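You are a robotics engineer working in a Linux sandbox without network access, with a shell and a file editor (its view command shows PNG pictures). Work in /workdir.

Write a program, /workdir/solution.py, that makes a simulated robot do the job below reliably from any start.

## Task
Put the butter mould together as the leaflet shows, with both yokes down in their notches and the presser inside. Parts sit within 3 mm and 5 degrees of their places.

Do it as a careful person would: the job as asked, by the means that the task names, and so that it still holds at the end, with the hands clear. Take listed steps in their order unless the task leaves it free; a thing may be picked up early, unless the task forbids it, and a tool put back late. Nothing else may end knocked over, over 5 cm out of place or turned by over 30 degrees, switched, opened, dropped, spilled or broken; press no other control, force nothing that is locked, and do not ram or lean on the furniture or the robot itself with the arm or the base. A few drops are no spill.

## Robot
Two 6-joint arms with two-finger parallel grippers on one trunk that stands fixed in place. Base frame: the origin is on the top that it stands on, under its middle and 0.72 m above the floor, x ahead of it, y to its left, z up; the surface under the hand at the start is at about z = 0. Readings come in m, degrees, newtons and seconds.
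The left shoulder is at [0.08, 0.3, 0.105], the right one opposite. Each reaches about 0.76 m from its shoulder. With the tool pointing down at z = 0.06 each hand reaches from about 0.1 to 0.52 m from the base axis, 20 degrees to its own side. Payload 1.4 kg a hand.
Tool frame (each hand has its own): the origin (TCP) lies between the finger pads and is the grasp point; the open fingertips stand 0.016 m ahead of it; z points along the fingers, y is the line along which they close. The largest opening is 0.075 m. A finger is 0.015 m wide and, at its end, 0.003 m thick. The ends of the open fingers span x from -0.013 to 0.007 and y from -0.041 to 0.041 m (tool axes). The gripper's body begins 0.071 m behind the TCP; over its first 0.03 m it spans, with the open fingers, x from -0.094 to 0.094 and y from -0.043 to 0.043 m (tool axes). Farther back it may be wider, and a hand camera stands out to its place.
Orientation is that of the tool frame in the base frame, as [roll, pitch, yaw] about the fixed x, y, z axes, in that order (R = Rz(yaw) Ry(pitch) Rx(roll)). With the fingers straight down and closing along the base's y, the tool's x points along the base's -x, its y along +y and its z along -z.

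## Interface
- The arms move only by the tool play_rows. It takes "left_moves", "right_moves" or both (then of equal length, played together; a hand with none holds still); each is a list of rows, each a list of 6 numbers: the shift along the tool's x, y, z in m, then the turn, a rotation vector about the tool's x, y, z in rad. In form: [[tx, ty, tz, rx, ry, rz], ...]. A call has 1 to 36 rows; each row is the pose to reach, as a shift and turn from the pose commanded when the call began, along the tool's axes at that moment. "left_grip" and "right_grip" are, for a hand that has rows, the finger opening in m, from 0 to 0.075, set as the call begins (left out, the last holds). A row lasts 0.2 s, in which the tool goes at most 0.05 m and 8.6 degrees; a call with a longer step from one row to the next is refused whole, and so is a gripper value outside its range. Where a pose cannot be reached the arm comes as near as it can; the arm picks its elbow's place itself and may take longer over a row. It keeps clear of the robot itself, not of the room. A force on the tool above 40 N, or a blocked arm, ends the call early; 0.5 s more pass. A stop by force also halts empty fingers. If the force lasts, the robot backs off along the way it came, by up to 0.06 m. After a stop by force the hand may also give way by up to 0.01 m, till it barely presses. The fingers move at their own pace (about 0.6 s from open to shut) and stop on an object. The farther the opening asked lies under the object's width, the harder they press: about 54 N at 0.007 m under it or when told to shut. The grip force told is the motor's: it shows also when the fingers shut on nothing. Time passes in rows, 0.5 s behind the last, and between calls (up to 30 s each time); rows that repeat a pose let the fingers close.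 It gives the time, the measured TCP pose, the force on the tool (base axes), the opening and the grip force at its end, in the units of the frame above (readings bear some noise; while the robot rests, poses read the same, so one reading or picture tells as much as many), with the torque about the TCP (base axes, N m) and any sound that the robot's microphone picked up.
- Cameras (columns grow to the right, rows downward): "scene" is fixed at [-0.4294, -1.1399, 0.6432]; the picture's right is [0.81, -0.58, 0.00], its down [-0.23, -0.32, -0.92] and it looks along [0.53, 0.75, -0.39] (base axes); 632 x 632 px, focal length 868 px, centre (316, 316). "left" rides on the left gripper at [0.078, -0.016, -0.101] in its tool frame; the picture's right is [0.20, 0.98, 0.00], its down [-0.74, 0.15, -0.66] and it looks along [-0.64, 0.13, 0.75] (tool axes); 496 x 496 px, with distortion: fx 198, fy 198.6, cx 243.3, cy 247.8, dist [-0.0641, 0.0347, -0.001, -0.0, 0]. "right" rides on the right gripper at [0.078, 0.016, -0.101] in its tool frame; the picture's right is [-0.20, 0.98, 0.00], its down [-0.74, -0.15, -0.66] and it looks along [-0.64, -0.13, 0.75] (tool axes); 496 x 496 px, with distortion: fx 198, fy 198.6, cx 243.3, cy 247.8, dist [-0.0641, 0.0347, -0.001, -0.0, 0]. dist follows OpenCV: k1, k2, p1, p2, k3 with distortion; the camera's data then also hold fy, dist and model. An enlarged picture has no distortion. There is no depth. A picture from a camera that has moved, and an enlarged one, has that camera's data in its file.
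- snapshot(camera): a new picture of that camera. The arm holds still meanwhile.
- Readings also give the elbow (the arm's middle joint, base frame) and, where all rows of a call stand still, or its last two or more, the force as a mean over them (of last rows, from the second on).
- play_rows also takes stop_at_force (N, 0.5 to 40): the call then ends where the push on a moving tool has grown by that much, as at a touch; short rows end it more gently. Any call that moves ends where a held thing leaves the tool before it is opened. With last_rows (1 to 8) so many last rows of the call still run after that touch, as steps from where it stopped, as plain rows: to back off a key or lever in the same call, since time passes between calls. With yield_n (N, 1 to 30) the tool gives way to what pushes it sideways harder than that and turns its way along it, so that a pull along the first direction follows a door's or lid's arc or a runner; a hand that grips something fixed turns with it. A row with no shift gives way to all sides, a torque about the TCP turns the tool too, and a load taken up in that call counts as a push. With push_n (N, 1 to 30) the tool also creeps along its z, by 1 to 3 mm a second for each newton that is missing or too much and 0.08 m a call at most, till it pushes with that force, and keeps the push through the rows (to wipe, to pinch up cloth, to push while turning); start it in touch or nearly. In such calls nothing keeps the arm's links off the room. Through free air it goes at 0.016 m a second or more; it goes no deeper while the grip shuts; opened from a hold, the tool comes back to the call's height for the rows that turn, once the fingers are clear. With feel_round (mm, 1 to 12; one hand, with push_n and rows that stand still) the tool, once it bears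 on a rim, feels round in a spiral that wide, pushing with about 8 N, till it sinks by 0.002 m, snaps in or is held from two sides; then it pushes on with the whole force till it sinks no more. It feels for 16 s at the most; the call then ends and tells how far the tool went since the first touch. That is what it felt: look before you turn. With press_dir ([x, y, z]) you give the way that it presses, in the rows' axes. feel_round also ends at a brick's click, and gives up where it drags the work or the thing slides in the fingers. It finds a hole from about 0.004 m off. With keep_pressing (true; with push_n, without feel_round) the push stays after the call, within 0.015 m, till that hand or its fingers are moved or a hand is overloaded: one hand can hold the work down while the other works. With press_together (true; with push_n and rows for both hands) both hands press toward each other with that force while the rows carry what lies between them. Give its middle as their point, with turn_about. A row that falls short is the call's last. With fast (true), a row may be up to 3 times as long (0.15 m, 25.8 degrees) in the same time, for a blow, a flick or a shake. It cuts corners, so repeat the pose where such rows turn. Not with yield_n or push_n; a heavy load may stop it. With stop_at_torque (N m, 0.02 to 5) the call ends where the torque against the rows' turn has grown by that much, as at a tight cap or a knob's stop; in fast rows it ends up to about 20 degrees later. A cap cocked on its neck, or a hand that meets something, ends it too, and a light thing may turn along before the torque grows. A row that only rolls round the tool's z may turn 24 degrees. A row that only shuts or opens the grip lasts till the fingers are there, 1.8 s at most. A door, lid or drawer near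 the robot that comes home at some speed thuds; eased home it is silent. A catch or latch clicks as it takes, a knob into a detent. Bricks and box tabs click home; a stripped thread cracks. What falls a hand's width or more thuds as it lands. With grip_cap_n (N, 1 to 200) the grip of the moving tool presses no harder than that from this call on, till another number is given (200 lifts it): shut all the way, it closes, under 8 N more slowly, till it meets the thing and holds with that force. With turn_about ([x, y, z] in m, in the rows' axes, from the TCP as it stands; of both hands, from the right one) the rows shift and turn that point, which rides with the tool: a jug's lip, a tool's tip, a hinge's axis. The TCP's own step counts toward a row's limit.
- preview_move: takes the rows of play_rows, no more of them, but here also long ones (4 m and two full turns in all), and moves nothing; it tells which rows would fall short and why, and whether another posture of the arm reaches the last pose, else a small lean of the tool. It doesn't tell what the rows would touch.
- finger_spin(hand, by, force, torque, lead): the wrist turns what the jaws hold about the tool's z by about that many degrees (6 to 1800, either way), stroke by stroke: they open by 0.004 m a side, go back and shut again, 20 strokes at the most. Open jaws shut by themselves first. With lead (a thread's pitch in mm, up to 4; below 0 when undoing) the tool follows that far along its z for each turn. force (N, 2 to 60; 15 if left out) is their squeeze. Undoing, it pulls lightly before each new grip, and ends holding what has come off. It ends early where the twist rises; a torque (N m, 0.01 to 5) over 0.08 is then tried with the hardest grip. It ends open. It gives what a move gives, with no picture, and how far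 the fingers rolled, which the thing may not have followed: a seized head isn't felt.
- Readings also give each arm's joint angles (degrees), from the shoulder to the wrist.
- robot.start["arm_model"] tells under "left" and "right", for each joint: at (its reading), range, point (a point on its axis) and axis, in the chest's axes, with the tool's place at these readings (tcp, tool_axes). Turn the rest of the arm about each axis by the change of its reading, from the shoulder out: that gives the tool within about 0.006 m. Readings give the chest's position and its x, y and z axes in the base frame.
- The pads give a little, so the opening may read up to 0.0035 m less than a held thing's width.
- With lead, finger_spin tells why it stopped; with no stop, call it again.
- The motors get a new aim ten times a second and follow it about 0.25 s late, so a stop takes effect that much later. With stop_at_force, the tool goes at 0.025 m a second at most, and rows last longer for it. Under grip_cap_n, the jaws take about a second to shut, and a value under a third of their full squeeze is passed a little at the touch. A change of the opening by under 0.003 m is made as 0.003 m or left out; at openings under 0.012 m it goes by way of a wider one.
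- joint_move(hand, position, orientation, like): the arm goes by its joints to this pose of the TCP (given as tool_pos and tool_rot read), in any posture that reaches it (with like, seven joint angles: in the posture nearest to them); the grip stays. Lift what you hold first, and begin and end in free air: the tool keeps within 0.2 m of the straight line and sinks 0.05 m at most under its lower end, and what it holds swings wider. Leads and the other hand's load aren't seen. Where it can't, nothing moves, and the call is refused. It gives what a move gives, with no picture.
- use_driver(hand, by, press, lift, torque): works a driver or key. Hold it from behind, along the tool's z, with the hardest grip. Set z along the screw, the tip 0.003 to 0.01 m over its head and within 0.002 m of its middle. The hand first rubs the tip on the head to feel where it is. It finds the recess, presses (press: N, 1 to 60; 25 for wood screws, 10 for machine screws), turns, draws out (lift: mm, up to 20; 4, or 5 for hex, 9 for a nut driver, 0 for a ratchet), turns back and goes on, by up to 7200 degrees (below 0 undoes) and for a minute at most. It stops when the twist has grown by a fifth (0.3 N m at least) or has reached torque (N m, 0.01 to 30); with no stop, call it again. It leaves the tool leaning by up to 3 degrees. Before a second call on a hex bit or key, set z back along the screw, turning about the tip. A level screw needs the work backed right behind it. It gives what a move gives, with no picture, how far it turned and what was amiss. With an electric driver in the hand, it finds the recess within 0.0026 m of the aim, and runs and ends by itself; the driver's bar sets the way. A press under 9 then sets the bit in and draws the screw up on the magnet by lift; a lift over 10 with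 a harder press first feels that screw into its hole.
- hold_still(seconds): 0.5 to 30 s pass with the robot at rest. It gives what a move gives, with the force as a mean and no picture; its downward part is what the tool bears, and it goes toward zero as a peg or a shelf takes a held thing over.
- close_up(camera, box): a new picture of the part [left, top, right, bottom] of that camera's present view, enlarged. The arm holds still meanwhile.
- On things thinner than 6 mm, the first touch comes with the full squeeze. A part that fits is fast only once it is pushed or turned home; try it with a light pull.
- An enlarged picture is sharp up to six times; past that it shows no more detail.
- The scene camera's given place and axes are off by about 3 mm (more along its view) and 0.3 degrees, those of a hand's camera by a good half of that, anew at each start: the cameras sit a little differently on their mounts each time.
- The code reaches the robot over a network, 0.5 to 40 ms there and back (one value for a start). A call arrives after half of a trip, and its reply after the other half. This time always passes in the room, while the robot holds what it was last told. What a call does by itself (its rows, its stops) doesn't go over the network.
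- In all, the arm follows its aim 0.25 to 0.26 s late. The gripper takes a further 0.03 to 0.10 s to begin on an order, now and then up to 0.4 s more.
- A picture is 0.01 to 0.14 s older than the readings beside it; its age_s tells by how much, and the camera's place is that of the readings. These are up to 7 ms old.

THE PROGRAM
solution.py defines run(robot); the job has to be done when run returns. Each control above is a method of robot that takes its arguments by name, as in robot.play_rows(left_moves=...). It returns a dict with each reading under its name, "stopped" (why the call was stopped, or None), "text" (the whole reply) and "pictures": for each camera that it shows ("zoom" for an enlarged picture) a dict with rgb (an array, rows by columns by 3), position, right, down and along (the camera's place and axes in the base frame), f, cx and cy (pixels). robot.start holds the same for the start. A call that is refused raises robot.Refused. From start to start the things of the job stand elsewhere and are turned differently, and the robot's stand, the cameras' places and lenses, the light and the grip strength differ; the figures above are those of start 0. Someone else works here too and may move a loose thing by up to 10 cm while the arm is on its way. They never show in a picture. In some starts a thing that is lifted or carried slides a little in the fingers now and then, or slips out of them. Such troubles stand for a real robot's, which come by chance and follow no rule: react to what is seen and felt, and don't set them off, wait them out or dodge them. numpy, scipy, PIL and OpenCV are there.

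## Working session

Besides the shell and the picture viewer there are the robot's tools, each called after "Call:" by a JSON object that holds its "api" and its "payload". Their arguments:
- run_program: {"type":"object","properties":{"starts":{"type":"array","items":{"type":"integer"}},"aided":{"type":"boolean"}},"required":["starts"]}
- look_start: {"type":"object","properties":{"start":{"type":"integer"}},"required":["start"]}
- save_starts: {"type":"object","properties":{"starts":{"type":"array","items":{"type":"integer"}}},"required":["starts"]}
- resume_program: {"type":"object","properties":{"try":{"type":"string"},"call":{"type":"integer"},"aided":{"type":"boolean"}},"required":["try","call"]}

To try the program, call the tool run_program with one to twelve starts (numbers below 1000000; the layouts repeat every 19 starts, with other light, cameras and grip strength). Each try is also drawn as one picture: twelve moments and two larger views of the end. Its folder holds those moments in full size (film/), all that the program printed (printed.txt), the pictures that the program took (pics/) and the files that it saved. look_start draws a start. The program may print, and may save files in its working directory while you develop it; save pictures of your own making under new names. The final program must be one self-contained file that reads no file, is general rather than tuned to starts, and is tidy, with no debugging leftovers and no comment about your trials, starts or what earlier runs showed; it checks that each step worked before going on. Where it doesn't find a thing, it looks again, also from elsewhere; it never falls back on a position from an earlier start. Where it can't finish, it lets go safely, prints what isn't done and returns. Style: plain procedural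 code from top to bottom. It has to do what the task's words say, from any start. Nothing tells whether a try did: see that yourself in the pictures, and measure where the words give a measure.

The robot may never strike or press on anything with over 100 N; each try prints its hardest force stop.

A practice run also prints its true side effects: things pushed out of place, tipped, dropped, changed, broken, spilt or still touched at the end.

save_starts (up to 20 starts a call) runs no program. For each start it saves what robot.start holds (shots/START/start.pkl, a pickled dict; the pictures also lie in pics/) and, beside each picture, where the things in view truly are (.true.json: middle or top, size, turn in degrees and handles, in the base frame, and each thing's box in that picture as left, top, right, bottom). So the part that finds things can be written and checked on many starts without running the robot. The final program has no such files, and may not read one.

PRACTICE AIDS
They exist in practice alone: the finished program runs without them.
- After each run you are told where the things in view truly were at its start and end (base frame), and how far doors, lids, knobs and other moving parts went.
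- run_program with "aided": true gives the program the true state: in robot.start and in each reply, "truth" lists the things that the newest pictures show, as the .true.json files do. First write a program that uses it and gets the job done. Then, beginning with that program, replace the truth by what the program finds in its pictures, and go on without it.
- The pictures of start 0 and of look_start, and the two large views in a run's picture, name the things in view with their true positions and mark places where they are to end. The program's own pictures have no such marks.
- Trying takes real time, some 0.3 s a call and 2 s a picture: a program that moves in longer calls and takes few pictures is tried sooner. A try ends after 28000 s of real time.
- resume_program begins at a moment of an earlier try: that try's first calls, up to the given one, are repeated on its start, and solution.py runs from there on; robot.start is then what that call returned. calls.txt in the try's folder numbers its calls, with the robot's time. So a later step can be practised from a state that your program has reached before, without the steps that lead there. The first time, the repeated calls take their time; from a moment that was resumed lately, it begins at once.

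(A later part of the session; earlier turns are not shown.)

```bash
cd /workdir; sed -n 115,235p src/b_vision.py
```

```text
            middles = moved(inv(view["given"]), np.vstack([middles, other["foot"][:3, 3]]))
            for middle, radius in zip(middles, [*radii, 0.06]):
                if middle[2] > 0.1:
                    cv2.circle(hidden, project(view, middle).astype(int), int(radius * view["f"] / middle[2]), 1, -1)
    view["open"] = cv2.erode(1 - hidden, np.ones((7, 7), np.uint8), borderValue=0) > 0
    tones = as_tones(np.log(colours))
    grey = view["open"] & (np.abs(tones[..., 1]) < 0.2) & (np.abs(tones[..., 0] - 4.6) < 0.5)
    view["tones"] = tones - (np.median(tones[grey], 0) if grey.sum() > 500 else np.float32([4.65, 0]))
    return view


def from_world(belief, view):
    """The pose of the robot's frame in that of the view's camera."""
    arm = view["arms"].get(view["camera"])
    if arm:
        return inv(true_tool(belief, arm, arm["q"]) @ arm["mount"])
    return inv(view["given"] @ pose_of(belief["slack"][view["camera"]]))


def project(view, points):
    return points[..., :2] / np.maximum(points[..., 2:], 0.01) * view["f"] + view["centre"]


def pixel_rays(view, pixels):
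    return np.c_[(pixels - view["centre"]) / view["f"], np.ones(len(pixels))]


def paint(mask, view, points):
    if points[:, 2].max() > 0.02:
        cv2.fillConvexPoly(mask, cv2.convexHull(project(view, points).round().astype(np.int32)), 1)


def lookup(layer, pixels):
    """Values of a layer at pixels; outside it, those of its rim."""
    column = np.clip(pixels[..., 0] + 0.5, 0, layer.shape[1] - 1).astype(int)
    row = np.clip(pixels[..., 1] + 0.5, 0, layer.shape[0] - 1).astype(int)
    return layer[row, column]


def in_camera(belief, view):
    """The poses of the known things in the camera's frame, and the direction of up."""
    world = from_world(belief, view)
    poses = {name: world @ pose for name, pose in standing(belief).items()}
    for arm in view["arms"].values():
        if arm["load"]:
            poses[arm["load"]] = world @ true_tool(belief, arm, arm["q"]) @ belief["pose"][arm["load"]]
    return poses, world[:3, 2]


def cast(poses, up, rays):
    """For rays from the camera: how far the first thing is, in ray lengths, and its tone there."""
    reach = np.full(len(rays), np.inf)
    tone = np.zeros((len(rays), 2))
    for name, pose in poses.items():
        shape = shape_of(name)
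        eye = inv(pose)[:3, 3]
        pace = 1 / (rays @ pose[:3, :3] + 1e-12)
        ends = (shape["bounds"] - eye[:, None]) * pace[:, :, None]
        near = np.flatnonzero(ends.min(2).max(1).clip(0) < ends.max(2).min(1))
        ends = (shape["boxes"] - eye[:, None]) * pace[near, None, :, None]
        entries = ends.min(3)
        entry = entries.max(2)
        entry[(entry > ends.max(3).min(2)) | (entry < 0)] = np.inf
        first = entry.argmin(1)
        hit = entry.min(1) < reach[near]
        which = near[hit]
        axis = entries[hit, first[hit]].argmax(1)
        reach[which] = entry.min(1)[hit]
        lit = (-np.sign(pace[which, axis]) * (up @ pose[:3, :3])[axis]).clip(0)
        if name == "base":
            lit *= eye[2] + reach[which] / pace[which, 2] > 0.02
        top, upright, red = shape["tone"]
        tone[which] = np.c_[upright + (top - upright) * lit, np.full(len(which), red)]
    return reach, tone


def visible_edges(belief, view, names):
    """The edge samples of these things that should show, with the step in tone across each."""
    poses, up = in_camera(belief, view)
    edges = {"name": [], "index": [], "step": [], "axis": [], "fellows": []}
    for name in names:
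        shape, pose = shape_of(name), poses[name]
        points = moved(pose, shape["points"] + 0.1 * MM * shape["outward"])
        index = np.flatnonzero((points[:, 2] > 0.03) & lookup(view["open"], project(view, points)))
        index = index[cast(poses, up, points[index])[0] > 1]
        pixels, normals, _ = edge_geometry(view, pose, shape, index)
        step = (cast(poses, up, pixel_rays(view, pixels + 1.3 * normals))[1]
                - cast(poses, up, pixel_rays(view, pixels - 1.3 * normals))[1])
        strong = norm(step, axis=1) > 0.25
        index = index[strong]
        edges["name"] += [name] * len(index)
        edges["index"] += list(index)
        edges["step"] += list(step[strong])
        edges["axis"] += list(shape["along"][index].argmax(1))
        edges["fellows"] += list(np.bincount(shape["edge"][index])[shape["edge"][index]])
    return {key: np.array(values) for key, values in edges.items()}


def edge_geometry(view, pose, shape, index):
    """Pixels and normals of edge samples, and how a shift of the sample moves it along the normal."""
    points = moved(pose, shape["points"][index])
    pixels = project(view, points)
    along = project(view, points + MM * shape["along"][index] @ pose[:3, :3].T) - pixels
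    normals = along[:, ::-1] * [1, -1] / (norm(along, axis=1, keepdims=True) + 1e-9)
    depth = np.maximum(points[:, 2:], 0.01)
    return pixels, normals, np.c_[normals, -(normals * points[:, :2] / depth).sum(1)] * view["f"] / depth


def linearise(belief, view, edges):
    """Pixels and normals of the edges, and their motion along the normals with each unknown."""
    poses, _ = in_camera(belief, view)
    count, camera = len(edges["name"]), view["camera"]
    carrier = inv(view["arms"][camera]["mount"]) if camera in HANDS else np.eye(4)
    pixels, normals, slope = np.zeros((count, 2)), np.zeros((count, 2)), np.zeros((count, 6 * len(SLOT)))
    for name in np.unique(edges["name"]):
        rows = np.flatnonzero(edges["name"] == name)
        shape, pose, index = shape_of(name), poses[name], edges["index"][rows]
        pixels[rows], normals[rows], pull = edge_geometry(view, pose, shape, index)
        movers = [(name, pose, 1), ((camera, "slack"), carrier, -1)]
        on = belief["on"][name]
        if on:
```

```bash
cd /workdir; cat src/d_plan.py; cat dev/debug.py; cat dev/build.sh dev/ed.py dev/lib.py dev/m.py
```

```text
# --------------------------------------------------------------- obstacles

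CELL = 0.01
FAR_BENCH = np.arange(0.45, 0.85, CELL), np.arange(-0.85, 0.85, CELL)
CLUTTER_HEIGHT = 0.16


def note_bench(state, view):
    """Note which cells of the bench's far part a view shows bare, and which covered by something unknown."""
    belief = state["belief"]
    pixels = project(view, moved(from_world(belief, view), corners([*FAR_BENCH, [0]])))
    known = cv2.dilate(explained(belief, view).astype(np.uint8), np.ones((9, 9), np.uint8)) > 0
    shown = lookup(view["open"] & ~known, pixels)
    bright, red = lookup(view["tones"], pixels).T
    bare = (np.abs(red) < 0.17) & (bright < 0.3)
    state["bare"] = state["bare"] | shown & bare
    state["covered"] = state["covered"] | shown & ~bare
    blocked = (state["covered"] & ~state["bare"]).reshape(len(FAR_BENCH[0]), -1).astype(np.uint8)
    blocked = cv2.morphologyEx(blocked, cv2.MORPH_OPEN, np.ones((3, 3), np.uint8))
    blocked[-1] = 1
    state["free"] = distance_transform_edt(1 - blocked) * CELL


def obstacles(state, arm, but):
    """Boxes, as pose and half sizes, for the things and the robot's own posts."""
    posts = [(at(z=250), [60, 60, 250]), (arm["foot"] @ at(z=-50), [50, 50, 60])]
    posts += [(other["foot"] @ at(z=150), [75, 75, 260]) for other in state["arms"].values() if other is not arm]
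    boxes = [(pose, np.array(half) * MM) for pose, half in posts]
    for name, pose in standing(state["belief"]).items():
        if name not in but:
            for box in shape_of(name)["hull"]:
                boxes.append((pose @ at(*box.mean(1) / MM), np.ptp(box, axis=1) / 2 + 8 * MM * (name == "leaflet")))
    return boxes


def distances(state, boxes, points):
    """How far points are from the nearest box or unknown thing."""
    flat = points.reshape(-1, 3)
    cells = (flat[:, [1, 0]] - [FAR_BENCH[1][0], FAR_BENCH[0][0]]) / CELL
    aside = lookup(state["free"], cells) + (FAR_BENCH[0][0] - flat[:, 0]).clip(0) - 15 * MM
    nearest = np.hypot(aside.clip(0), (flat[:, 2] - CLUTTER_HEIGHT).clip(0))
    flat = flat.astype(np.float32).T
    for pose, half in boxes:
        local = inv(pose).astype(np.float32)
        beyond = np.abs(local[:3, :3] @ flat + local[:3, 3:]) - half[:, None].astype(np.float32)
        nearest = np.minimum(nearest, norm(beyond.clip(0), axis=0) + beyond.max(0).clip(None, 0))
    return nearest.reshape(points.shape[:-1])


def clearance(state, arm, q, opening, load=None, but=()):
    """At each of these joint readings, the gap between the arm, with any points that it carries, and the room."""
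    points, radii = arm_balls(arm, q + state["belief"]["offset"][arm["hand"]], opening)
    if load is not None:
        points = np.concatenate([points, moved(true_tool(state["belief"], arm, q), load)], -2)
        radii = np.r_[radii, np.zeros(len(load))]
    return (np.minimum(distances(state, obstacles(state, arm, but), points), points[..., 2]) - radii).min(-1)


def load_points(state, arm):
    name = arm["load"]
    return moved(state["belief"]["pose"][name], shape_of(name)["skin"]) if name else None


# ------------------------------------------------------------------ travel

def lifted(arm, q):
    """Joint angles with the tool above its pose at q, nearer to the shoulder or not."""
    tool = tool_at(arm, q)
    inward = (arm["foot"] - tool)[:2, 3]
    shifts = [at(*inward / norm(inward) * back, up) for up in (0, 30, 60, 100, 150) for back in (0, 40, 90) if up >= back / 2]
    options = joints_for(arm, np.array(shifts) @ tool).clip(JOINT_LOW + 2 * DEG, JOINT_HIGH - 2 * DEG)
    return [q, *options[np.isfinite(options).all(1)][1:]]


def route(state, arm, goal, opening):
    """The joint angles through which the arm best gets to a goal clear of everything; None if there is no way."""
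    load = load_points(state, arm)

    def gaps(a, b):
        line = np.vstack([a, stepped(arm, [a, b], 0.35)])
        return clearance(state, arm, line, opening, load)

    def leads_out(end, via):
        line = gaps(end, via)
        return line.min() > min(line[0] - 2 * MM, 15 * MM)

    starts, ends = ([via for via in lifted(arm, end) if leads_out(end, via)] for end in (arm["q"], goal))
    pairs = sorted(itertools.product(starts, ends), key=lambda pair: norm(pair[0] - arm["q"]) + norm(pair[1] - goal))
    best, best_gap = None, 6 * MM
    for a, b in pairs:
        if clearance(state, arm, np.array([a, b]), opening, load).min() > best_gap:
            gap = gaps(a, b).min()
            if gap > best_gap:
                best, best_gap = [a, b, goal], gap
            if gap > 35 * MM:
                break
    return best


# ------------------------------------------------------------------ grasps
# For each kind of part: its thickness between the fingers, the opening that
# the fingers come and go with, and how far they rise from it.

GRIPS = {"side": (12, 30, 60), "end": (10, 28, 60), "yoke": (14, 30, 40), "presser": (26, 46, 52)}


def grasps(kind):
    """Poses of the tool in a part's frame, and what each costs."""
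    spins = range(0, 360, 20) if kind == "presser" else (0, 180)
    shifts = {"side": (0, -25, 25), "end": (0, -7, 7), "yoke": (0,), "presser": (0,)}[kind]
    poses, costs = [], []
    for about, shift, tilt in itertools.product(spins, shifts, range(-40, 41, 8)):
        tip = 16 * np.cos(tilt * DEG) + 4 * abs(np.sin(tilt * DEG))
        height = {"side": 52, "end": 54, "yoke": 28 + tip, "presser": 86}[kind]
        poses.append(at(shift, 0, height) @ turn(y=180 + tilt, z=about))
        costs.append((tilt / 35) ** 2 + 0.5 * (shift != 0))
    return np.array(poses), np.array(costs)


def reach_cost(state, arm, tools, room=3 * DEG):
    """For paths of tool poses: their joint readings and a cost that grows toward the limits of reach."""
    q = motor_joints(state["belief"], arm, tools)
    spare = np.nan_to_num(np.minimum(q - JOINT_LOW, JOINT_HIGH - q), nan=-1).min((-1, -2))
    stretch = np.nan_to_num((55 - q[..., 2].min(-1) / DEG).clip(0) / 15)
    return q, np.where(spare > room, 3 * DEG / spare.clip(DEG) + stretch ** 2, np.inf)


def path_cost(state, arm, tools, opening, but=(), room=3 * DEG):
    """The cost of reach and of narrow gaps for paths of tool poses; infinite where one cannot be taken."""
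    q, cost = reach_cost(state, arm, tools, room)
    for i in np.flatnonzero(np.isfinite(cost)):
        gap = clearance(state, arm, q[i], opening, but=but).min()
        cost[i] += 4 * MM / gap if gap > room / DEG * MM / 2 else np.inf
    return cost


def approach(kind, pose):
    """The poses through which a part is taken from a pose, or set down at it, from the top down."""
    return np.array([at(z=GRIPS[kind][2] * share) for share in (1, 0.66, 0.33, 0)]) @ pose[..., None, :, :]


def taking_cost(state, arm, name, pose, holds):
    """For each grasp, the cost of coming down on a part at this pose."""
    kind = kind_of(name)
    return path_cost(state, arm, approach(kind, pose) @ holds[:, None], GRIPS[kind][1] * MM, [name])


def body_clear(kind, holds):
    """Which grasps keep all of the hand but the fingers off the part itself."""
    balls = LINK_BALLS[3]
    beyond = np.abs(moved(holds, balls[:, :3])[:, :, None] - SHAPES[kind]["hull"].mean(2)) - np.ptp(SHAPES[kind]["hull"], axis=2) / 2
    return (norm(beyond.clip(0), axis=3).min(2) - balls[:, 3]).min(1) > 8 * MM


# -------------------------------------------------------------- ways to fit
# The fits are closer than the arm is exact. So each part comes in askew and
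# off to one side, and is then drawn against what it has to lie along. A way has
# a point of the part, the mirrorings that it allows, and that point's steps
# from its place: x, y, z, turns about x, y, z, newtons pressed down, and rows.

EITHER_END = [(1, 1), (-1, 1)]
ANY_CORNER = list(itertools.product(BOTH, BOTH))
WAYS = {
    # A lower corner dips into the groove and is drawn to the groove's wall and end.
    "side": ((92, 6, 0), ANY_CORNER, [
        (-5, -4, 22, -6, 2.5, 0, 0, 0), (-5, -4, 11, -6, 2.5, 0, 0, 4), (-5, -4, 8, -6, 2.5, 0, 2, 3),
        (-4, 9, 7, -6, 2.5, 0, 2, 6), (-2, 7, 4, -1, 2.5, 0, 1.5, 5), (13, 2, 4, 0, 2, 0, 0.5, 7),
        (11, 1, 2, 0, 0, 0, 2, 4)]),
    # One edge enters its housing askew and is the hinge for the other; the sides give way and close on it.
    "end": ((33.4, -5, 0), EITHER_END, [
        (-4, 5, 88, 0, 0, 45, 0, 0), (-4, 5, 63, 0, 0, 45, 0, 6), (2, 5, 63, 0, 0, 45, 0, 3),
        (2, 3, 63, 0, 0, 30, 0, 4), (2, 1, 63, 0, 0, 20, 0, 3), (2, 0, 63, 0, 0, -3, 0, 8),
        (-1, 0, 63, 0, 0, 0, 0, 4), (0, 0, 45, 0, 0, 0, 0, 5)]),
    # One leg hooks behind a side, the other follows, and the bar slides along the sides into the notches.
    "yoke": ((42.5, 0, 0), EITHER_END, [
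        (6, -6, 43, 0, 11, 0, 0, 0), (6, -6, 22, 0, 11, 0, 0, 6), (-2.5, -6, 22, 0, 11, 0, 0, 4),
        (-1.5, -6, 18, 0, 0, 0, 0, 5), (0, -6, 8, -6, 0, 0, 2, 6), (0, 6, 6, -6, 0, 0, 2, 8)]),
    # A corner dips into the mould and is drawn into the mould's corner.
    "presser": ((54, 29, 0), ANY_CORNER, [
        (-6, -6, 80, -9, 5, 0, 0, 0), (-6, -6, 61, -9, 5, 0, 1, 6), (3, 3, 60, -9, 5, 0, 1, 4),
        (2, 2, 54, 0, 0, 0, 1, 6), (0, 0, 44, 0, 0, 0, 0, 3)]),
}


def way_of(kind, mirror, every_row=False):
    """The poses of a part in the frame of its place along its mirrored way, and the forces that press it down."""
    point, _, steps = WAYS[kind]
    sx, sy = mirror
    point = at(*np.multiply(point, (sx, sy, 1)))
    steps = np.array(steps) * (sx, sy, 1, sy, sx, sx * sy, 1, 1)
    if every_row:
        steps = np.vstack([np.linspace(a, b, int(b[7]) + 1)[1:] for a, b in zip(steps[:-1], steps[1:])])
    return np.array([point @ at(*step[:3]) @ turn(*step[3:6]) @ inv(point) for step in steps]), steps[:, 6]


def free_seats(state, kind):
    """The places in the base's frame that are still empty for this kind."""
    belief = state["belief"]
    taken = [pose for name, pose in belief["pose"].items() if belief["on"][name] == "base" and kind_of(name) == kind]
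    return [seat for seat in SEATS[kind] if all(norm((seat - pose)[:2, 3]) > 0.02 for pose in taken)]


def fitting_costs(state, arm, name, holds, room=3 * DEG):
    """The choices of place, way round and mirroring for a part, and the cost of each with each grasp."""
    kind, base = kind_of(name), state["belief"]["pose"]["base"]
    choices = list(itertools.product(free_seats(state, kind), SAME[kind], WAYS[kind][1]))
    beside = [name] + (["end 1", "end 2"] if kind == "yoke" else [])
    costs = []
    for seat, same, mirror in choices:
        poses = np.concatenate([base @ seat @ way_of(kind, mirror)[0], approach(kind, base @ seat)]) @ same
        costs.append(path_cost(state, arm, poses @ holds[:, None], (GRIPS[kind][0] + 4) * MM, beside, room))
    return choices, np.array(costs)


def resting_spots(state, arm, name):
    """Upright poses on the bench, with room around them, at which a part can wait for a new grasp."""
    spots = corners([np.arange(140, 480, 20), np.arange(-520, 521, 26), np.arange(0, 360, 20)])
    poses = np.array([at(x, y) for x, y, _ in spots]) @ spin(2, spots[:, 2] * DEG)
    box = shape_of(name)["bounds"]
    outline = corners([np.linspace(*box[0], 7), box[1], [0.015]])
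    return poses[distances(state, obstacles(state, arm, [name]), moved(poses, outline)).min(1) > 30 * MM]


def best_spot(state, arm, name, holds, costs, onward):
    """Where to stand a part, held in one of these grasps, so that it can be taken anew and fitted.

    onward gives for each hand the cost of fitting with each of the kind's grasps. Gives cost, grasp's index and pose.
    """
    kind = kind_of(name)
    spots = resting_spots(state, arm, name)
    ends = approach(kind, spots)[:, [0, -1]]
    usual = grasps(kind)[0]

    def cheapest(options):
        options = sorted(options, key=lambda option: option[0])[:14]
        table = np.array([cost + reach_cost(state, who, ends @ hold)[1] for cost, who, hold, _ in options])
        return table.min(0), [options[i] for i in table.argmin(0)]

    down = [(cost, arm, holds[i], i) for i, cost in enumerate(costs) if np.isfinite(cost)]
    up = [(cost, state["arms"][hand], usual[i], i) for hand in onward for i, cost in enumerate(onward[hand]) if np.isfinite(cost)]
    best = np.inf, None, None
    if down and up and len(spots):
        (down_cost, down), (up_cost, up) = cheapest(down), cheapest(up)
        total = down_cost + up_cost + norm((spots - state["belief"]["pose"]["base"])[:, :2, 3], axis=1)
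        for i in np.argsort(total)[:60]:
            if total[i] < best[0]:
                cost = sum(cost + taking_cost(state, who, name, spots[i], hold[None])[0] for cost, who, hold, _ in (down[i], up[i]))
                best = min(best, (cost, down[i][3], spots[i]), key=lambda option: option[0])
    return best


def onward_costs(state, name):
    """For each hand, the cost of fitting a part with each of its kind's grasps."""
    holds, costs = grasps(kind_of(name))
    costs = np.where(body_clear(kind_of(name), holds), costs, np.inf)
    return {hand: costs + fitting_costs(state, arm, name, holds)[1].min(0) for hand, arm in state["arms"].items()}


def choose_grasp(state, names):
    """The part, arm and grasp to go on with: one that allows fitting at once, or else standing the part nearer."""
    holds, own = grasps(kind_of(names[0]))
    own = np.where(body_clear(kind_of(names[0]), holds), own, np.inf)
    direct, detours = [], []
    onward = {name: onward_costs(state, name) for name in names}
    taking = {(name, hand): taking_cost(state, arm, name, state["belief"]["pose"][name], holds)
              for name in names for hand, arm in state["arms"].items()}
    for (name, hand), cost in taking.items():
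        cost = cost + onward[name][hand]
        direct.append((cost.min(), name, hand, cost.argmin()))
    if min(direct)[0] > 6:
        for (name, hand), cost in taking.items():
            cost, index, _ = best_spot(state, state["arms"][hand], name, holds, cost + own, onward[name])
            detours.append((cost + 3, name, hand, index or 0))
    cost, name, hand, index = min(direct + detours)
    return (name, state["arms"][hand], holds[index]) if np.isfinite(cost) else None


# ===== development patch =====
import time as _time, pickle as _pickle
np.set_printoptions(precision=1, suppress=True, linewidth=200)
exec(open('/workdir/dev/overlay.py').read())
_n = [0]; _calls = [0]
class _Counted:
    def __init__(s, r): s.r = r; s.start = r.start; s.Refused = r.Refused; s.truth = None
    def __getattr__(s, k):
        f = getattr(s.r, k)
        def g(**kw):
            _calls[0] += 1; r = f(**kw); s.reply = r
            if r.get('truth'): s.truth = r['truth']
            if r.get('stopped') or 'short' in r['text'] or 'thud' in r['text'] or 'sound' in r['text'].lower(): print('  !!', k, r.get('stopped'), [l for l in r['text'].split('\n') if 'short' in l or 'thud' in l or 'sound' in l.lower()][:2])
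            return r
        return g
_new_state = new_state
def new_state(robot): return _new_state(_Counted(robot))
_update = update
def update(state, view):
    _pickle.dump(({k: v for k, v in state.items() if k in ('belief', 'rng', 'surveyed', 'arms')}, view['camera'], _calls[0], state['robot'].truth), open('u%03d.pkl' % (_n[0] + 1), 'wb'))
    return _update(state, view)
_KIND = (('base', 'base'), ('side', 'side'), (' end', 'end'), ('yoke', 'yoke'), ('press', 'presser'))
def truth_errors(state):
    b = state['belief']; P = standing(b); out = []
    for a in state['arms'].values():
        if a['load']: P[a['load']] = held_pose(state, a)
    for t in state['robot'].truth or []:
        k = [k for key, k in _KIND if key in t['name']]
        if not k: continue
        c = [(moved(T, shape_of(n)['bounds'].mean(1)[None])[0] - t['centre'], n) for n, T in P.items() if kind_of(n) == k[0]]
        if c:
            e, n = min(c, key=lambda x: norm(x[0]))
            if norm(e) > .0035: out.append('%s%s' % (n.replace(' ', ''), (e * 1e3).round().astype(int)))
    return ' ERR ' + ' '.join(out) if out else ''
_look = look
def look(state, camera, *a):
    t = _time.time(); view = _look(state, camera, *a); _n[0] += 1
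    rgb = (view['colours'] - 12).clip(0, 255).astype('u1')
    cv2.imwrite('v%03d.jpg' % _n[0], overlay(state['belief'], view, rgb, 1.6 if rgb.shape[0] < 560 else 1.25))
    print('  look', _n[0], camera, ' '.join('%s:%d/%.2f' % (k.replace(' ', ''), *v) for k, v in view['seen'].items() if v[0] > 15 and (v[1] < .7 or k == 'base' or state['belief']['on'].get(k) in HANDS)), truth_errors(state) if state['surveyed'] else '')
    return view
def dump(state, name):
    _pickle.dump({k: v for k, v in state.items() if k != 'robot'}, open(name + '.pkl', 'wb'))
def undump(robot, path):
    state = _pickle.load(open(path, 'rb')); state['robot'] = _Counted(robot); return state
def show(state):
    for n, T in standing(state['belief']).items():
        print('   ', n, T[:3, 3] * 1e3, Rotation.from_matrix(T[:3, :3]).as_euler('xyz', degrees=True))
_seat = [None]
_fit = fit
def fit(state, arm, seat, same, mirror):
    dump(state, 'fit%03d' % _calls[0]); print(' fit call', _calls[0], arm['hand'], mirror, np.degrees(arm['q']))
    _seat[0] = (seat, same, mirror); b0 = state['belief']['pose']['base']
    r = _fit(state, arm, seat, same, mirror)
    e = twist_of(inv(b0) @ state['belief']['pose']['base']); print('  base moved', e[:2] * 1e3, '%.1f' % np.degrees(e[5]), r)
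    _seat[0] = None
    return r
_lead_along = lead_along
STEPWISE = True
def lead_along(state, arm, poses, forces):
    k = kind_of(arm['load'])
    def rep(tag):
        if not _seat[0]: return
        seat, same, (sx, sy) = _seat[0]; p = at(*np.multiply(WAYS[k][0], (sx, sy, 1)))
        e = twist_of(inv(state['belief']['pose']['base'] @ seat @ p) @ held_pose(state, arm) @ same @ p) * (sx, sy, 1, sy, sx, sx * sy)
        print('     ', tag, e[:3] * 1e3, np.degrees(e[3:]), 'F', state['robot'].reply.get(arm['hand'] + '_wrist_force', ''))
    if STEPWISE and len(poses) == sum(s[7] for s in WAYS[k][2]):
        rep('hover'); i = 0
        held = state["belief"]["pose"][arm["load"]]
        path = joints_at(state, arm, poses @ inv(held))
        if not np.isfinite(path).all(): return False
        aims = leading(arm, path + np.array([force * pressing(arm, q, held) for q, force in zip(path, forces)]))
        for st in WAYS[k][2][1:]:
            play(state, arm, aims[i:i + st[7]]); i += st[7]; rep(st[:7])
        return True
    r = _lead_along(state, arm, poses, forces); rep('led'); return r
def _timed(f):
    def g(*a, **k):
        t = _time.time(); r = f(*a, **k)
        if _time.time() - t > 3: print('  (%s %.1fs)' % (f.__name__, _time.time() - t))
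        return r
    return g
choose_grasp = _timed(choose_grasp); route = _timed(route); best_spot = _timed(best_spot)
_settle = settle
def settle(state, arm, tool, point, tol):
    r = _settle(state, arm, tool, point, tol)
    e = twist_of(inv(true_tool(state["belief"], arm, arm["q"]) @ point) @ tool @ point)
    if r > 1.5: print('  settle', e[:3] * 1e3, np.degrees(e[3:]))
    return r
_place = place
def place(state, names):
    dump(state, 'st%03d' % _calls[0]); return _place(state, names)
#!/bin/sh
# usage: build.sh [extra files]  -> solution.py
cd /workdir; cat src/*.py "$@" > solution.py; python3 -m py_compile solution.py && wc -l solution.py
import glob
def sub(a,b):
    fs=[f for f in glob.glob('/workdir/src/*.py') if a in open(f).read()]
    assert len(fs)==1,(len(fs),a[:80]); s=open(fs[0]).read(); assert s.count(a)==1,(s.count(a),a[:80]); open(fs[0],'w').write(s.replace(a,b))
def redef(name,new):
    import re
    fs=[f for f in glob.glob('/workdir/src/*.py') if ('\ndef %s('%name) in open(f).read()]; assert len(fs)==1,name
    s=open(fs[0]).read(); i=s.index('\ndef %s('%name)+1; m=re.search(r'\n\n\n(?=\S)',s[i:]); j=i+m.start()+1 if m else len(s)
    if not new.strip(): j+=2
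    open(fs[0],'w').write(s[:i]+(new.strip('\n')+'\n' if new.strip() else '')+s[j:])
import glob,pickle,json,sys,os,time
src=''.join(open(f).read() for f in sorted(glob.glob('/workdir/src/*.py')))
exec(compile(src,'src','exec'))
np.set_printoptions(precision=2,suppress=True,linewidth=200)
def overlay(belief,view,rgb,scale=2,names=None):
    im=cv2.resize(np.ascontiguousarray(rgb[:,:,::-1]),None,fx=scale,fy=scale,interpolation=cv2.INTER_CUBIC)
    m=cv2.resize(view['open'].astype('u1'),None,fx=scale,fy=scale); cv2.drawContours(im,cv2.findContours(m,cv2.RETR_LIST,cv2.CHAIN_APPROX_NONE)[0],-1,(255,80,0),1)
    e=visible_edges(belief,view,names or list(in_camera(belief,view)[0]))
    if len(e['name']):
        px,nr,_=linearise(belief,view,e); off,cl=nearest_ridges(view,px,nr,e['step'],2)
        for u,o,c in zip(px,off,cl): cv2.circle(im,tuple(np.round(((u+.5)*scale-.5)*4).astype(int)),4,(0,255,0) if abs(o)<1 and c>.5 else (0,0,255),-1,cv2.LINE_AA,2)
    return im
def truth_poses(truth):
    B={}; n={}
    for t in truth:
        c=t['centre']; nm=t['name']; a=t['yaw']
        for key,k,z,da in(('base','base',0,0),('side','side',8,0),(' end','end',8,90),('yoke','yoke',0,90),('press','presser',0,0),('leaf','leaflet',0,0)):
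            if key in nm: B.setdefault(k,[]).append(at(c[0]*1e3,c[1]*1e3,z)@turn(z=a+da))
    return B
import sys,cv2,numpy as np
# m.py out cols size files...
out,cols,size=sys.argv[1],int(sys.argv[2]),int(sys.argv[3])
ims=[]
for f in sys.argv[4:]:
    im=cv2.imread(f); k=size/max(im.shape[:2]); im=cv2.resize(im,None,fx=k,fy=k,interpolation=cv2.INTER_AREA)
    c=np.zeros((size,size,3),'u1'); c[:im.shape[0],:im.shape[1]]=im[:size,:size]; cv2.putText(c,f.split('/')[-1],(4,16),0,.5,(0,255,255),1); ims.append(c)
while len(ims)%cols: ims.append(ims[0]*0)
cv2.imwrite(out,np.vstack([np.hstack(ims[i:i+cols]) for i in range(0,len(ims),cols)]))
```

```bash
cd /workdir; ls runs/011_start2 | head -100; cut -c1-220 runs/011_start2/printed.txt | head -120; nproc; free -g
```

```text
calls.txt
film
film.png
fit031.pkl
fit080.pkl
fit109.pkl
fit133.pkl
fit157.pkl
fit180.pkl
pics
printed.txt
solution.py
st018.pkl
st050.pkl
st070.pkl
st099.pkl
st212.pkl
u001.pkl
u002.pkl
u003.pkl
u004.pkl
u005.pkl
u006.pkl
u007.pkl
u008.pkl
u009.pkl
u010.pkl
u011.pkl
u012.pkl
u013.pkl
u014.pkl
u015.pkl
u016.pkl
u017.pkl
u018.pkl
u019.pkl
u020.pkl
u021.pkl
u022.pkl
u023.pkl
u024.pkl
u025.pkl
u026.pkl
u027.pkl
u028.pkl
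u029.pkl
u030.pkl
u031.pkl
u032.pkl
u033.pkl
u034.pkl
u035.pkl
u036.pkl
u037.pkl
u038.pkl
u039.pkl
u040.pkl
u041.pkl
u042.pkl
u043.pkl
u044.pkl
u045.pkl
u046.pkl
u047.pkl
u048.pkl
u049.pkl
u050.pkl
u051.pkl
u052.pkl
u053.pkl
u054.pkl
u055.pkl
u056.pkl
v001.jpg
v002.jpg
v003.jpg
v004.jpg
v005.jpg
v006.jpg
v007.jpg
v008.jpg
v009.jpg
v010.jpg
v011.jpg
v012.jpg
v013.jpg
v014.jpg
v015.jpg
v016.jpg
v017.jpg
v018.jpg
v019.jpg
v020.jpg
v021.jpg
v022.jpg
v023.jpg
v024.jpg
v025.jpg
v026.jpg
v027.jpg
  look 1 scene  
  look 2 left base:268/0.96 
  look 3 left base:114/0.82 leaflet:117/0.30 
  look 4 left  
  look 5 right base:505/0.90 leaflet:58/0.00 
  look 6 right base:575/0.99 leaflet:110/0.39 
  look 7 right base:340/0.98 leaflet:113/0.32 
take side 2 right [ 0.  0. 52.] [ 0.4  0.  -0.9]
  look 8 right base:192/0.94  ERR base[-6  1  0] end1[-8  0  0] end2[-8  0 -1] yoke1[-4  0  0] presser[-9  0  0]
  look 9 right base:124/0.88  ERR base[-6  1  0] end1[-8  0  0] end2[-8  0 -1] yoke1[-4  0  0] presser[-9  0  0]
  look 10 right base:178/0.90 side2:135/0.88  ERR base[-6  0  0] end1[-8  0  0] end2[-8  0 -1] presser[-9  0  0]
 fit call 31 right (1, 1) [55.8 35.4 62.8 65.9 20.6 54.9]
  look 11 right base:334/0.96 side1:21/0.33 side2:80/0.71  ERR base[-6  0  0] end1[-8  0  0] side2[-6  0 -1] end2[-8  0 -1] presser[-9  0  0]
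  look 12 scene base:308/0.91 side2:229/0.78  ERR base[-6  1  0] end1[-8  0  0] side2[-6  1 -1] end2[-8  0 -1] yoke1[-3 -1  0] presser[-9  1  0]
      hover [-4.5 -3.1 21.1] [-6.4  2.5  0.3] F [-0.6, -2.4, -2.9]
      (-5, -4, 11, -6, 2.5, 0, 0) [-7.1 -1.3  7.3] [-5.6  3.3  0.3] F [-1.9, 1.0, 1.4]
      (-5, -4, 8, -6, 2.5, 0, 2) [-11.5   0.2  -0.2] [-5.2  4.3  0.4] F [-0.8, 0.4, 3.5]
      (-4, 9, 7, -6, 2.5, 0, 2) [-11.9   3.5   1.4] [-6.9  3.9 -0.4] F [3.2, -1.1, 0.8]
      (-2, 7, 4, -1, 2.5, 0, 1.5) [-5.5  2.4 -0.3] [-1.7  3.5 -0.5] F [-1.7, -1.3, 0.3]
      (13, 2, 4, 0, 2, 0, 0.5) [ 4.3  2.  -1.6] [ 0.2  3.8 -0.4] F [-4.4, -1.7, 0.0]
      (11, 1, 2, 0, 0, 0, 2) [ 4.2  2.4 -1.1] [0.3 1.1 0.1] F [1.0, 1.8, 2.5]
      led [ 3.4  3.3 -1.3] [-0.2  0.4  0. ] F [2.5, 3.7, 7.1]
  look 13 right base:240/0.93 side1:42/0.60 side2:82/0.57  ERR base[-6 -1  0] end1[-8  0  0] side2[-6  0  0] end2[-8  1 -1] presser[-9  1  0]
  look 14 scene base:310/0.90 side2:175/0.80  ERR base[-6  0  0] end1[-8  0  0] side2[-6  1  0] end2[-8  0 -1] yoke1[-4  0  0] presser[-9  1  0]
side 2 fit [-0.3 -0.2 -0. ] [ 0.  -0.3  0.4]
  base moved [3.9 3.1] -0.3 True
  look 15 right base:306/0.92  ERR base[-6  0  0] end1[-8  1  0] yoke2[-2  3  0] side2[-6  1 -1] end2[-8  0 -1] yoke1[-3  0  0] presser[-9  1  0]
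  look 16 scene base:376/0.89  ERR base[-6  0  0] end1[-8  1  0] yoke2[-2  3  0] side2[-6  1 -1] end2[-8  0 -1] yoke1[-4  0  0] presser[-9  1  0]
side 2 is at [-0.3 -0.  -0.1] [ 0.1 -0.1  0.2]
take side 1 left [ 0.  0. 52.] [ 0.1  0.  -1. ]
  look 17 left   ERR base[-5  0  0] end1[-8  0  0] side2[-6  1 -1] end2[-8  0 -1] presser[-9  1  0]
  look 18 left   ERR base[-5  0  0] end1[-8  0  0] side2[-6  1 -1] end2[-8  0 -1] presser[-9  0  0]
  look 19 left side1:159/0.96  ERR base[-5  0  0] end1[-8  0  0] side2[-6  0 -1] end2[-8  0 -1] presser[-9  0  0]
stand side 1 0.9063266337434925 [180.   0.]
  look 20 left base:61/0.92 siderack:84/0.61 side1:159/0.96  ERR base[-4 -1  0] side1[-4  2  2] end1[-7 -1  0] side2[-5  0 -1] end2[-7 -1 -1] presser[-9  0  0]
  look 21 left base:63/0.86 siderack:103/0.65  ERR base[-4 -1  0] end1[-7 -1  0] side2[-5  0 -1] end2[-7 -1 -1] presser[-9  0  0]
take side 1 right [ 0.  0. 52.] [-0.1  0.  -1. ]
  look 22 right base:22/0.95  ERR base[-5 -1  0] end1[-8 -1  0] side2[-5  0 -1] end2[-8 -1 -1] presser[-9  0  0]
  look 23 right   ERR base[-5 -1  0] end1[-8 -1  0] side2[-5  0 -1] end2[-8 -1 -1] presser[-9 -1  0]
  look 24 right side1:153/0.98  ERR base[-5 -1  0] side1[-4  2  2] end1[-8 -1  0] side2[-5  0 -1] end2[-8 -1 -1] presser[-9 -1  0]
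 fit call 80 right (1, 1) [ 71.7  12.9  96.   61.6  -2.6 -27.2]
  look 25 right base:137/0.98 siderack:123/0.69 side1:141/0.74  ERR base[-4 -1  0] side1[-6 -1  0] end1[-7 -1 -1] side2[-5  0 -1] end2[-8 -1 -1] presser[-9  0  0]
  look 26 scene base:312/0.88 side1:259/0.75  ERR base[-5 -1  0] side1[-6  0  0] end1[-7 -1 -1] side2[-5  0 -1] end2[-8 -1 -1] presser[-9  0  0]
      hover [-5.6 -3.3 21.2] [-6.   2.6 -0.1] F [-0.8, 0.6, -1.4]
      (-5, -4, 11, -6, 2.5, 0, 0) [-4.4 -4.5  9.7] [-6.2  2.2  0. ] F [0.6, -0.5, 0.9]
      (-5, -4, 8, -6, 2.5, 0, 2) [-5.1 -3.6  7.6] [-6.   2.3  0.1] F [0.1, 0.7, 4.9]
      (-4, 9, 7, -6, 2.5, 0, 2) [-2.2  1.8  5.2] [-7.6  1.8  0.4] F [-4.8, 1.0, -1.8]
      (-2, 7, 4, -1, 2.5, 0, 1.5) [-0.4  1.1  1.5] [-2.4  2.4  0.2] F [2.7, 0.7, -0.4]
      (13, 2, 4, 0, 2, 0, 0.5) [0.3 1.1 0.8] [-0.4  4.5 -0. ] F [4.6, 1.8, 0.2]
      (11, 1, 2, 0, 0, 0, 2) [ 2.1  0.8 -1.6] [-0.3  1.9  0.1] F [-1.8, 0.6, 0.6]
      led [ 1.3 -0.5 -1.3] [-0.6  0.3 -0. ] F [-3.5, -2.4, 5.1]
  look 27 right base:84/1.00 side1:109/0.94  ERR base[-5 -1  0] side1[-6 -1  0] end1[-7 -1 -1] side2[-4  0 -1] end2[-8 -1 -1] presser[-9  0  0]
  look 28 scene base:254/0.87 side1:201/0.78  ERR base[-5  0  0] side1[-6 -1  0] end1[-7 -1  0] side2[-4  0 -1] end2[-8 -1 -1] presser[-9  0  0]
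side 1 fit [ 0.1 -0.5 -0.1] [-1.   0.1  0.2]
  base moved [-1.5 -0.9] -0.2 True
  look 29 right base:148/0.89  ERR base[-5  0  0] side1[-6 -1  0] end1[-7 -1 -1] side2[-4  0 -1] end2[-8 -1 -1] presser[-9  0  0]
  look 30 scene base:287/0.88  ERR base[-5  0  0] side1[-6 -1 -1] end1[-7 -1 -1] side2[-4  0 -1] end2[-8 -1 -1] presser[-9 -1  0]
side 1 is at [ 0.3 -0.2 -0.2] [-0.   0.2  0.2]
take end 1 right [ 0.  0. 54.] [ 0.3  0.  -1. ]
  look 31 right base:192/0.91  ERR base[-6 -1  0] side1[-6 -2 -1] end1[-8 -2 -1] side2[-5  0 -1] end2[-8 -1 -1] presser[-10  -1   0]
  look 32 right base:118/0.93 side1:153/0.70  ERR base[-6 -1  0] side1[-6 -2 -1] end1[-8 -2 -1] side2[-5  0 -1] end2[-8 -2 -1] presser[-10  -1   0]
  look 33 right base:136/0.95 endrack:101/0.69 end1:42/0.90  ERR base[-5 -1  0] side1[-6 -2 -1] end1[-8 -3  0] side2[-5 -1 -1] end2[-8 -2 -1] presser[-10  -1   0]
 fit call 109 right (1, 1) [ -6.5  -8.  116.5  53.1   0.6  -4.9]
  look 34 right base:325/0.69 end1:43/0.72  ERR base[-5 -1  0] side1[-6 -2 -1] end1[-7 -2 -1] side2[-4 -1 -1] end2[-8 -2 -1] presser[-10  -1   0]
  look 35 scene base:290/0.88 end1:69/0.93  ERR base[-6 -1  0] side1[-6 -2 -1] end1[-5 -2 -1] side2[-5  0  0] end2[-8 -2 -1] presser[-10  -1   0]
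  look 36 right base:327/0.72 end1:41/0.76  ERR base[-6 -1  0] side1[-6 -2 -1] end1[-4 -1 -2] side2[-5  0  0] end2[-8 -2 -1] presser[-10  -1   0]
  look 37 right base:327/0.78 end1:42/0.71  ERR base[-6 -1  0] side1[-6 -2 -1] end1[-4 -1 -2] side2[-5  0  0] end2[-8 -2 -1] presser[-10  -1   0]
      hover [-4.6  4.8 87.3] [ 0.5 -0.1 44.7] F 
      (-4, 5, 63, 0, 0, 45, 0) [-4.   6.3 63.8] [-0.   0.1 44.7] F [1.3, 1.2, 2.3]
      (2, 5, 63, 0, 0, 45, 0) [ 0.8  6.2 63.7] [-0.1  0.5 45.1] F [2.7, 0.4, 1.6]
      (2, 3, 63, 0, 0, 30, 0) [ 2.4  5.8 63.4] [ 0.2 -0.1 30.9] F [-0.1, 1.1, -1.7]
      (2, 1, 63, 0, 0, 20, 0) [ 2.1  3.  63.9] [ 0.1  0.1 21. ] F [-1.7, -0.6, -3.3]
      (2, 0, 63, 0, 0, -3, 0) [-1.5  1.2 63.9] [-0.3  0.8 -1.8] F [1.0, 1.3, 1.3]
      (-1, 0, 63, 0, 0, 0, 0) [ 0.2 -0.4 62.6] [ 0.2 -0.3 -0.1] F [-3.1, 0.4, -1.9]
      (0, 0, 45, 0, 0, 0, 0) [ 1.3 -0.3 45.9] [-0.1 -0.   0.3] F [1.7, 0.8, 1.6]
      led [-0.2  0.3 24.9] [0.3 0.1 0. ] F [-0.3, -0.4, 2.0]
      led [-1.2  0.3 14.4] [-0.3  0.4  0.2] F [-0.8, 0.2, 16.5]
      led [-1.2  0.4 13.9] [-0.3  0.3  0.3] F [-1.2, -0.3, 16.9]
      led [-1.1  1.1 12.8] [-0.6  0.7  0.5] F [1.2, -1.6, 15.1]
  look 38 right base:167/0.84  ERR base[-6 -1  0] side1[-6 -3 -1] end1[-6 -3 -2] side2[-6  0  0] end2[-8 -2 -1] presser[-10  -1   0]
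  look 39 scene base:201/0.88  ERR base[-6 -1  0] side1[-5 -2 -1] end1[-6 -3 -3] side2[-5  0  0] end2[-8 -2 -1] presser[-10  -1   0]
end 1 fit [ 0.5 -0.2 13.5] [1.  0.2 0.3]
  base moved [0.2 0.5] -0.1 False
 fit call 133 right (1, 1) [ 19.9 -18.3 111.6  79.4  17.1  64.5]
  look 40 right base:201/0.09 side1:176/0.08 side2:125/0.18 end1:40/0.78  ERR base[ 29 -44   0] side2[-31  -2   0] end1[-3 -3 -3] side2[ 29 -23  -3] end2[-8 -2 -1] presser[-10  -1   0]
  look 41 scene base:257/0.05 side1:128/0.02 side2:190/0.09 end1:66/0.88  ERR base[ 29 -44   0] side2[-31  -2   0] end1[-4 -3 -2] side2[ 30 -23  -3] end2[-8 -2 -1] presser[-10  -1   0]
  look 42 right base:197/0.08 side1:175/0.12 side2:142/0.15 end1:42/0.81  ERR base[ 29 -44   0] side2[-31  -2   0] end1[-3 -3 -2] side2[ 30 -23  -3] end2[-8 -2 -1] presser[-10  -1   0]
      hover [-3.5  5.1 89.4] [ 0.1  0.1 44.8] F [-1.1, 1.2, -0.6]
      (-4, 5, 63, 0, 0, 45, 0) [-4.9  3.6 73.5] [ 0.8 -0.7 44.9] F [0.9, 1.3, 8.7]
      (2, 5, 63, 0, 0, 45, 0) [ 0.1  6.3 73.2] [ 1.2 -0.2 45.4] F [-3.5, -0.4, 3.6]
      (2, 3, 63, 0, 0, 30, 0) [ 3.8 -7.9 72.1] [-1.5 -0.2 31.8] F [-3.5, -3.5, 2.7]
      (2, 1, 63, 0, 0, 20, 0) [ 4.1 -6.4 72.6] [-0.8 -0.6 21.6] F [-3.2, -3.6, 3.6]
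      (2, 0, 63, 0, 0, -3, 0) [ 4.2 -0.3 72.7] [ 0.4 -0.7 -2. ] F [-1.9, -4.0, 1.2]
      (-1, 0, 63, 0, 0, 0, 0) [-1.  -0.1 72.4] [ 1.  -0.2  0.1] F [3.1, -0.5, 7.2]
      (0, 0, 45, 0, 0, 0, 0) [ 8.3 -1.1 58.3] [ 1.2 -1.7  0.2] F [1.3, -1.1, 9.2]
      led [11.7  1.1 37.6] [ 0.9 -0.5  0.1] F [0.8, -0.6, 1.6]
      led [13.4  3.  18. ] [ 0.5 -0.5  0. ] F [0.0, 0.1, 1.5]
      led [14.2  5.   2.4] [ 0.6 -0.2 -0.1] F [-0.3, 0.7, 1.2]
      led [13.9  0.9 -9.5] [-1.2 -0.  -0.3] F [5.0, 1.1, 3.9]
  look 43 right base:159/0.11 side1:151/0.15 side2:129/0.09  ERR base[ 30 -44   0] side2[-28  -4   0] end1[-2 -7 -6] side2[ 31 -23  -3] end2[-8 -2 -1] presser[-10  -1   0]
  look 44 scene base:210/0.05 side1:144/0.12 side2:46/0.09  ERR base[ 30 -44   0] side2[-28  -4   0] end1[-2 -7 -6] side2[ 31 -23  -3] end2[-8 -2 -1] presser[-10  -1   0]
end 1 fit [15.3  0.9 -7.7] [-1.1 -0.2 -0.3]
  base moved [ 0.  -0.1] -0.0 False
 fit call 157 right (1, 1) [27.1  9.  84.8 78.6 17.9 72.8]
  look 45 right base:197/0.10 side1:221/0.22 side2:136/0.22 end1:42/0.60  ERR base[ 30 -44   0] side2[-28  -4   0] end1[-3 -3 -8] side2[ 31 -23  -3] end2[-8 -2 -1] presser[-10  -1   0]
  look 46 scene base:256/0.04 side1:127/0.02 side2:186/0.08 end1:65/0.15  ERR base[ 30 -44   0] side2[-28  -4   0] end1[-3 -3 -9] side2[ 31 -23  -3] end2[-8 -2 -1] presser[-10  -1   0]
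  look 47 right base:183/0.09 side1:246/0.21 side2:122/0.26 end1:43/0.60  ERR base[ 30 -44   0] side2[-28  -4   0] end1[-2 -3 -9] side2[ 31 -23  -3] end2[-8 -2 -1] presser[-10  -1   0]
      hover [-5.2  4.8 88.2] [-0.1  0.2 45.1] F [1.4, 1.1, -0.6]
      (-4, 5, 63, 0, 0, 45, 0) [-5.   3.4 63.7] [-0.1  0.1 44.9] F [2.4, 1.4, 0.5]
      (2, 5, 63, 0, 0, 45, 0) [ 1.9  7.9 65.9] [ 0.4 -0.  45.1] F [-4.1, -1.2, -2.0]
      (2, 3, 63, 0, 0, 30, 0) [ 2.5  3.9 64.9] [ 0.2 -0.3 30.4] F [-2.6, -3.1, -3.9]
      (2, 1, 63, 0, 0, 20, 0) [ 1.7  2.4 64.2] [ 0.2 -0.2 20.7] F [-3.2, -2.1, -2.5]
      (2, 0, 63, 0, 0, -3, 0) [ 2.3  1.1 64.6] [ 0.2 -0.2 -2.1] F [-2.5, -3.2, -3.1]
      (-1, 0, 63, 0, 0, 0, 0) [-1.2 -0.5 61.8] [-0.2  0.1 -0.1] F [3.7, 2.2, 0.9]
      (0, 0, 45, 0, 0, 0, 0) [ 1.5 -0.5 51.1] [-0.  -0.1  0.7] F [1.6, 0.5, 7.4]
      led [ 5.9  6.4 33.2] [ 1.7 -0.9  0.5] F [0.6, -1.4, 2.3]
      led [ 7.3  9.6 13.6] [ 0.7 -0.3  0.6] F [0.4, -0.6, 1.7]
      led [ 7.1 10.4  2.6] [0.3 0.  0.6] F [0.1, -0.6, 2.4]
      led [  6.4   4.6 -12.4] [-1.9  0.4  0.1] F [4.8, 1.5, 0.6]
  look 48 right base:122/0.19 side1:118/0.31 side2:104/0.08  ERR base[ 32 -45   0] side2[-26  -5   0] end1[ -3  -6 -10] side2[ 33 -23  -3] end2[-8 -2 -1] presser[-10  -1   0]
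2
               total        used        free      shared  buff/cache   available
Mem:               3           0           3           0           0           3
Swap:              0           0           0
```

```bash
cd /workdir; python3 dev/m.py dev/a.png 3 620 runs/011_start2/v03[4589].jpg runs/011_start2/v04[01].jpg; sed -n 120,140p runs/011_start2/calls.txt | cut -c1-200
```

```text
120 201.1 s play_rows
121 202.2 s play_rows
122 204.4 s play_rows
123 205.7 s play_rows
124 207.2 s play_rows
125 209.0 s play_rows
126 210.7 s play_rows
127 212.5 s play_rows
128 214.8 s play_rows
129 216.0 s play_rows
130 216.0 s close_up
131 216.8 s close_up
132 218.4 s play_rows
133 221.1 s play_rows
134 224.9 s play_rows
135 224.9 s close_up
136 226.1 s close_up
137 228.6 s play_rows
138 229.9 s play_rows
139 231.2 s play_rows
140 231.3 s close_up
```

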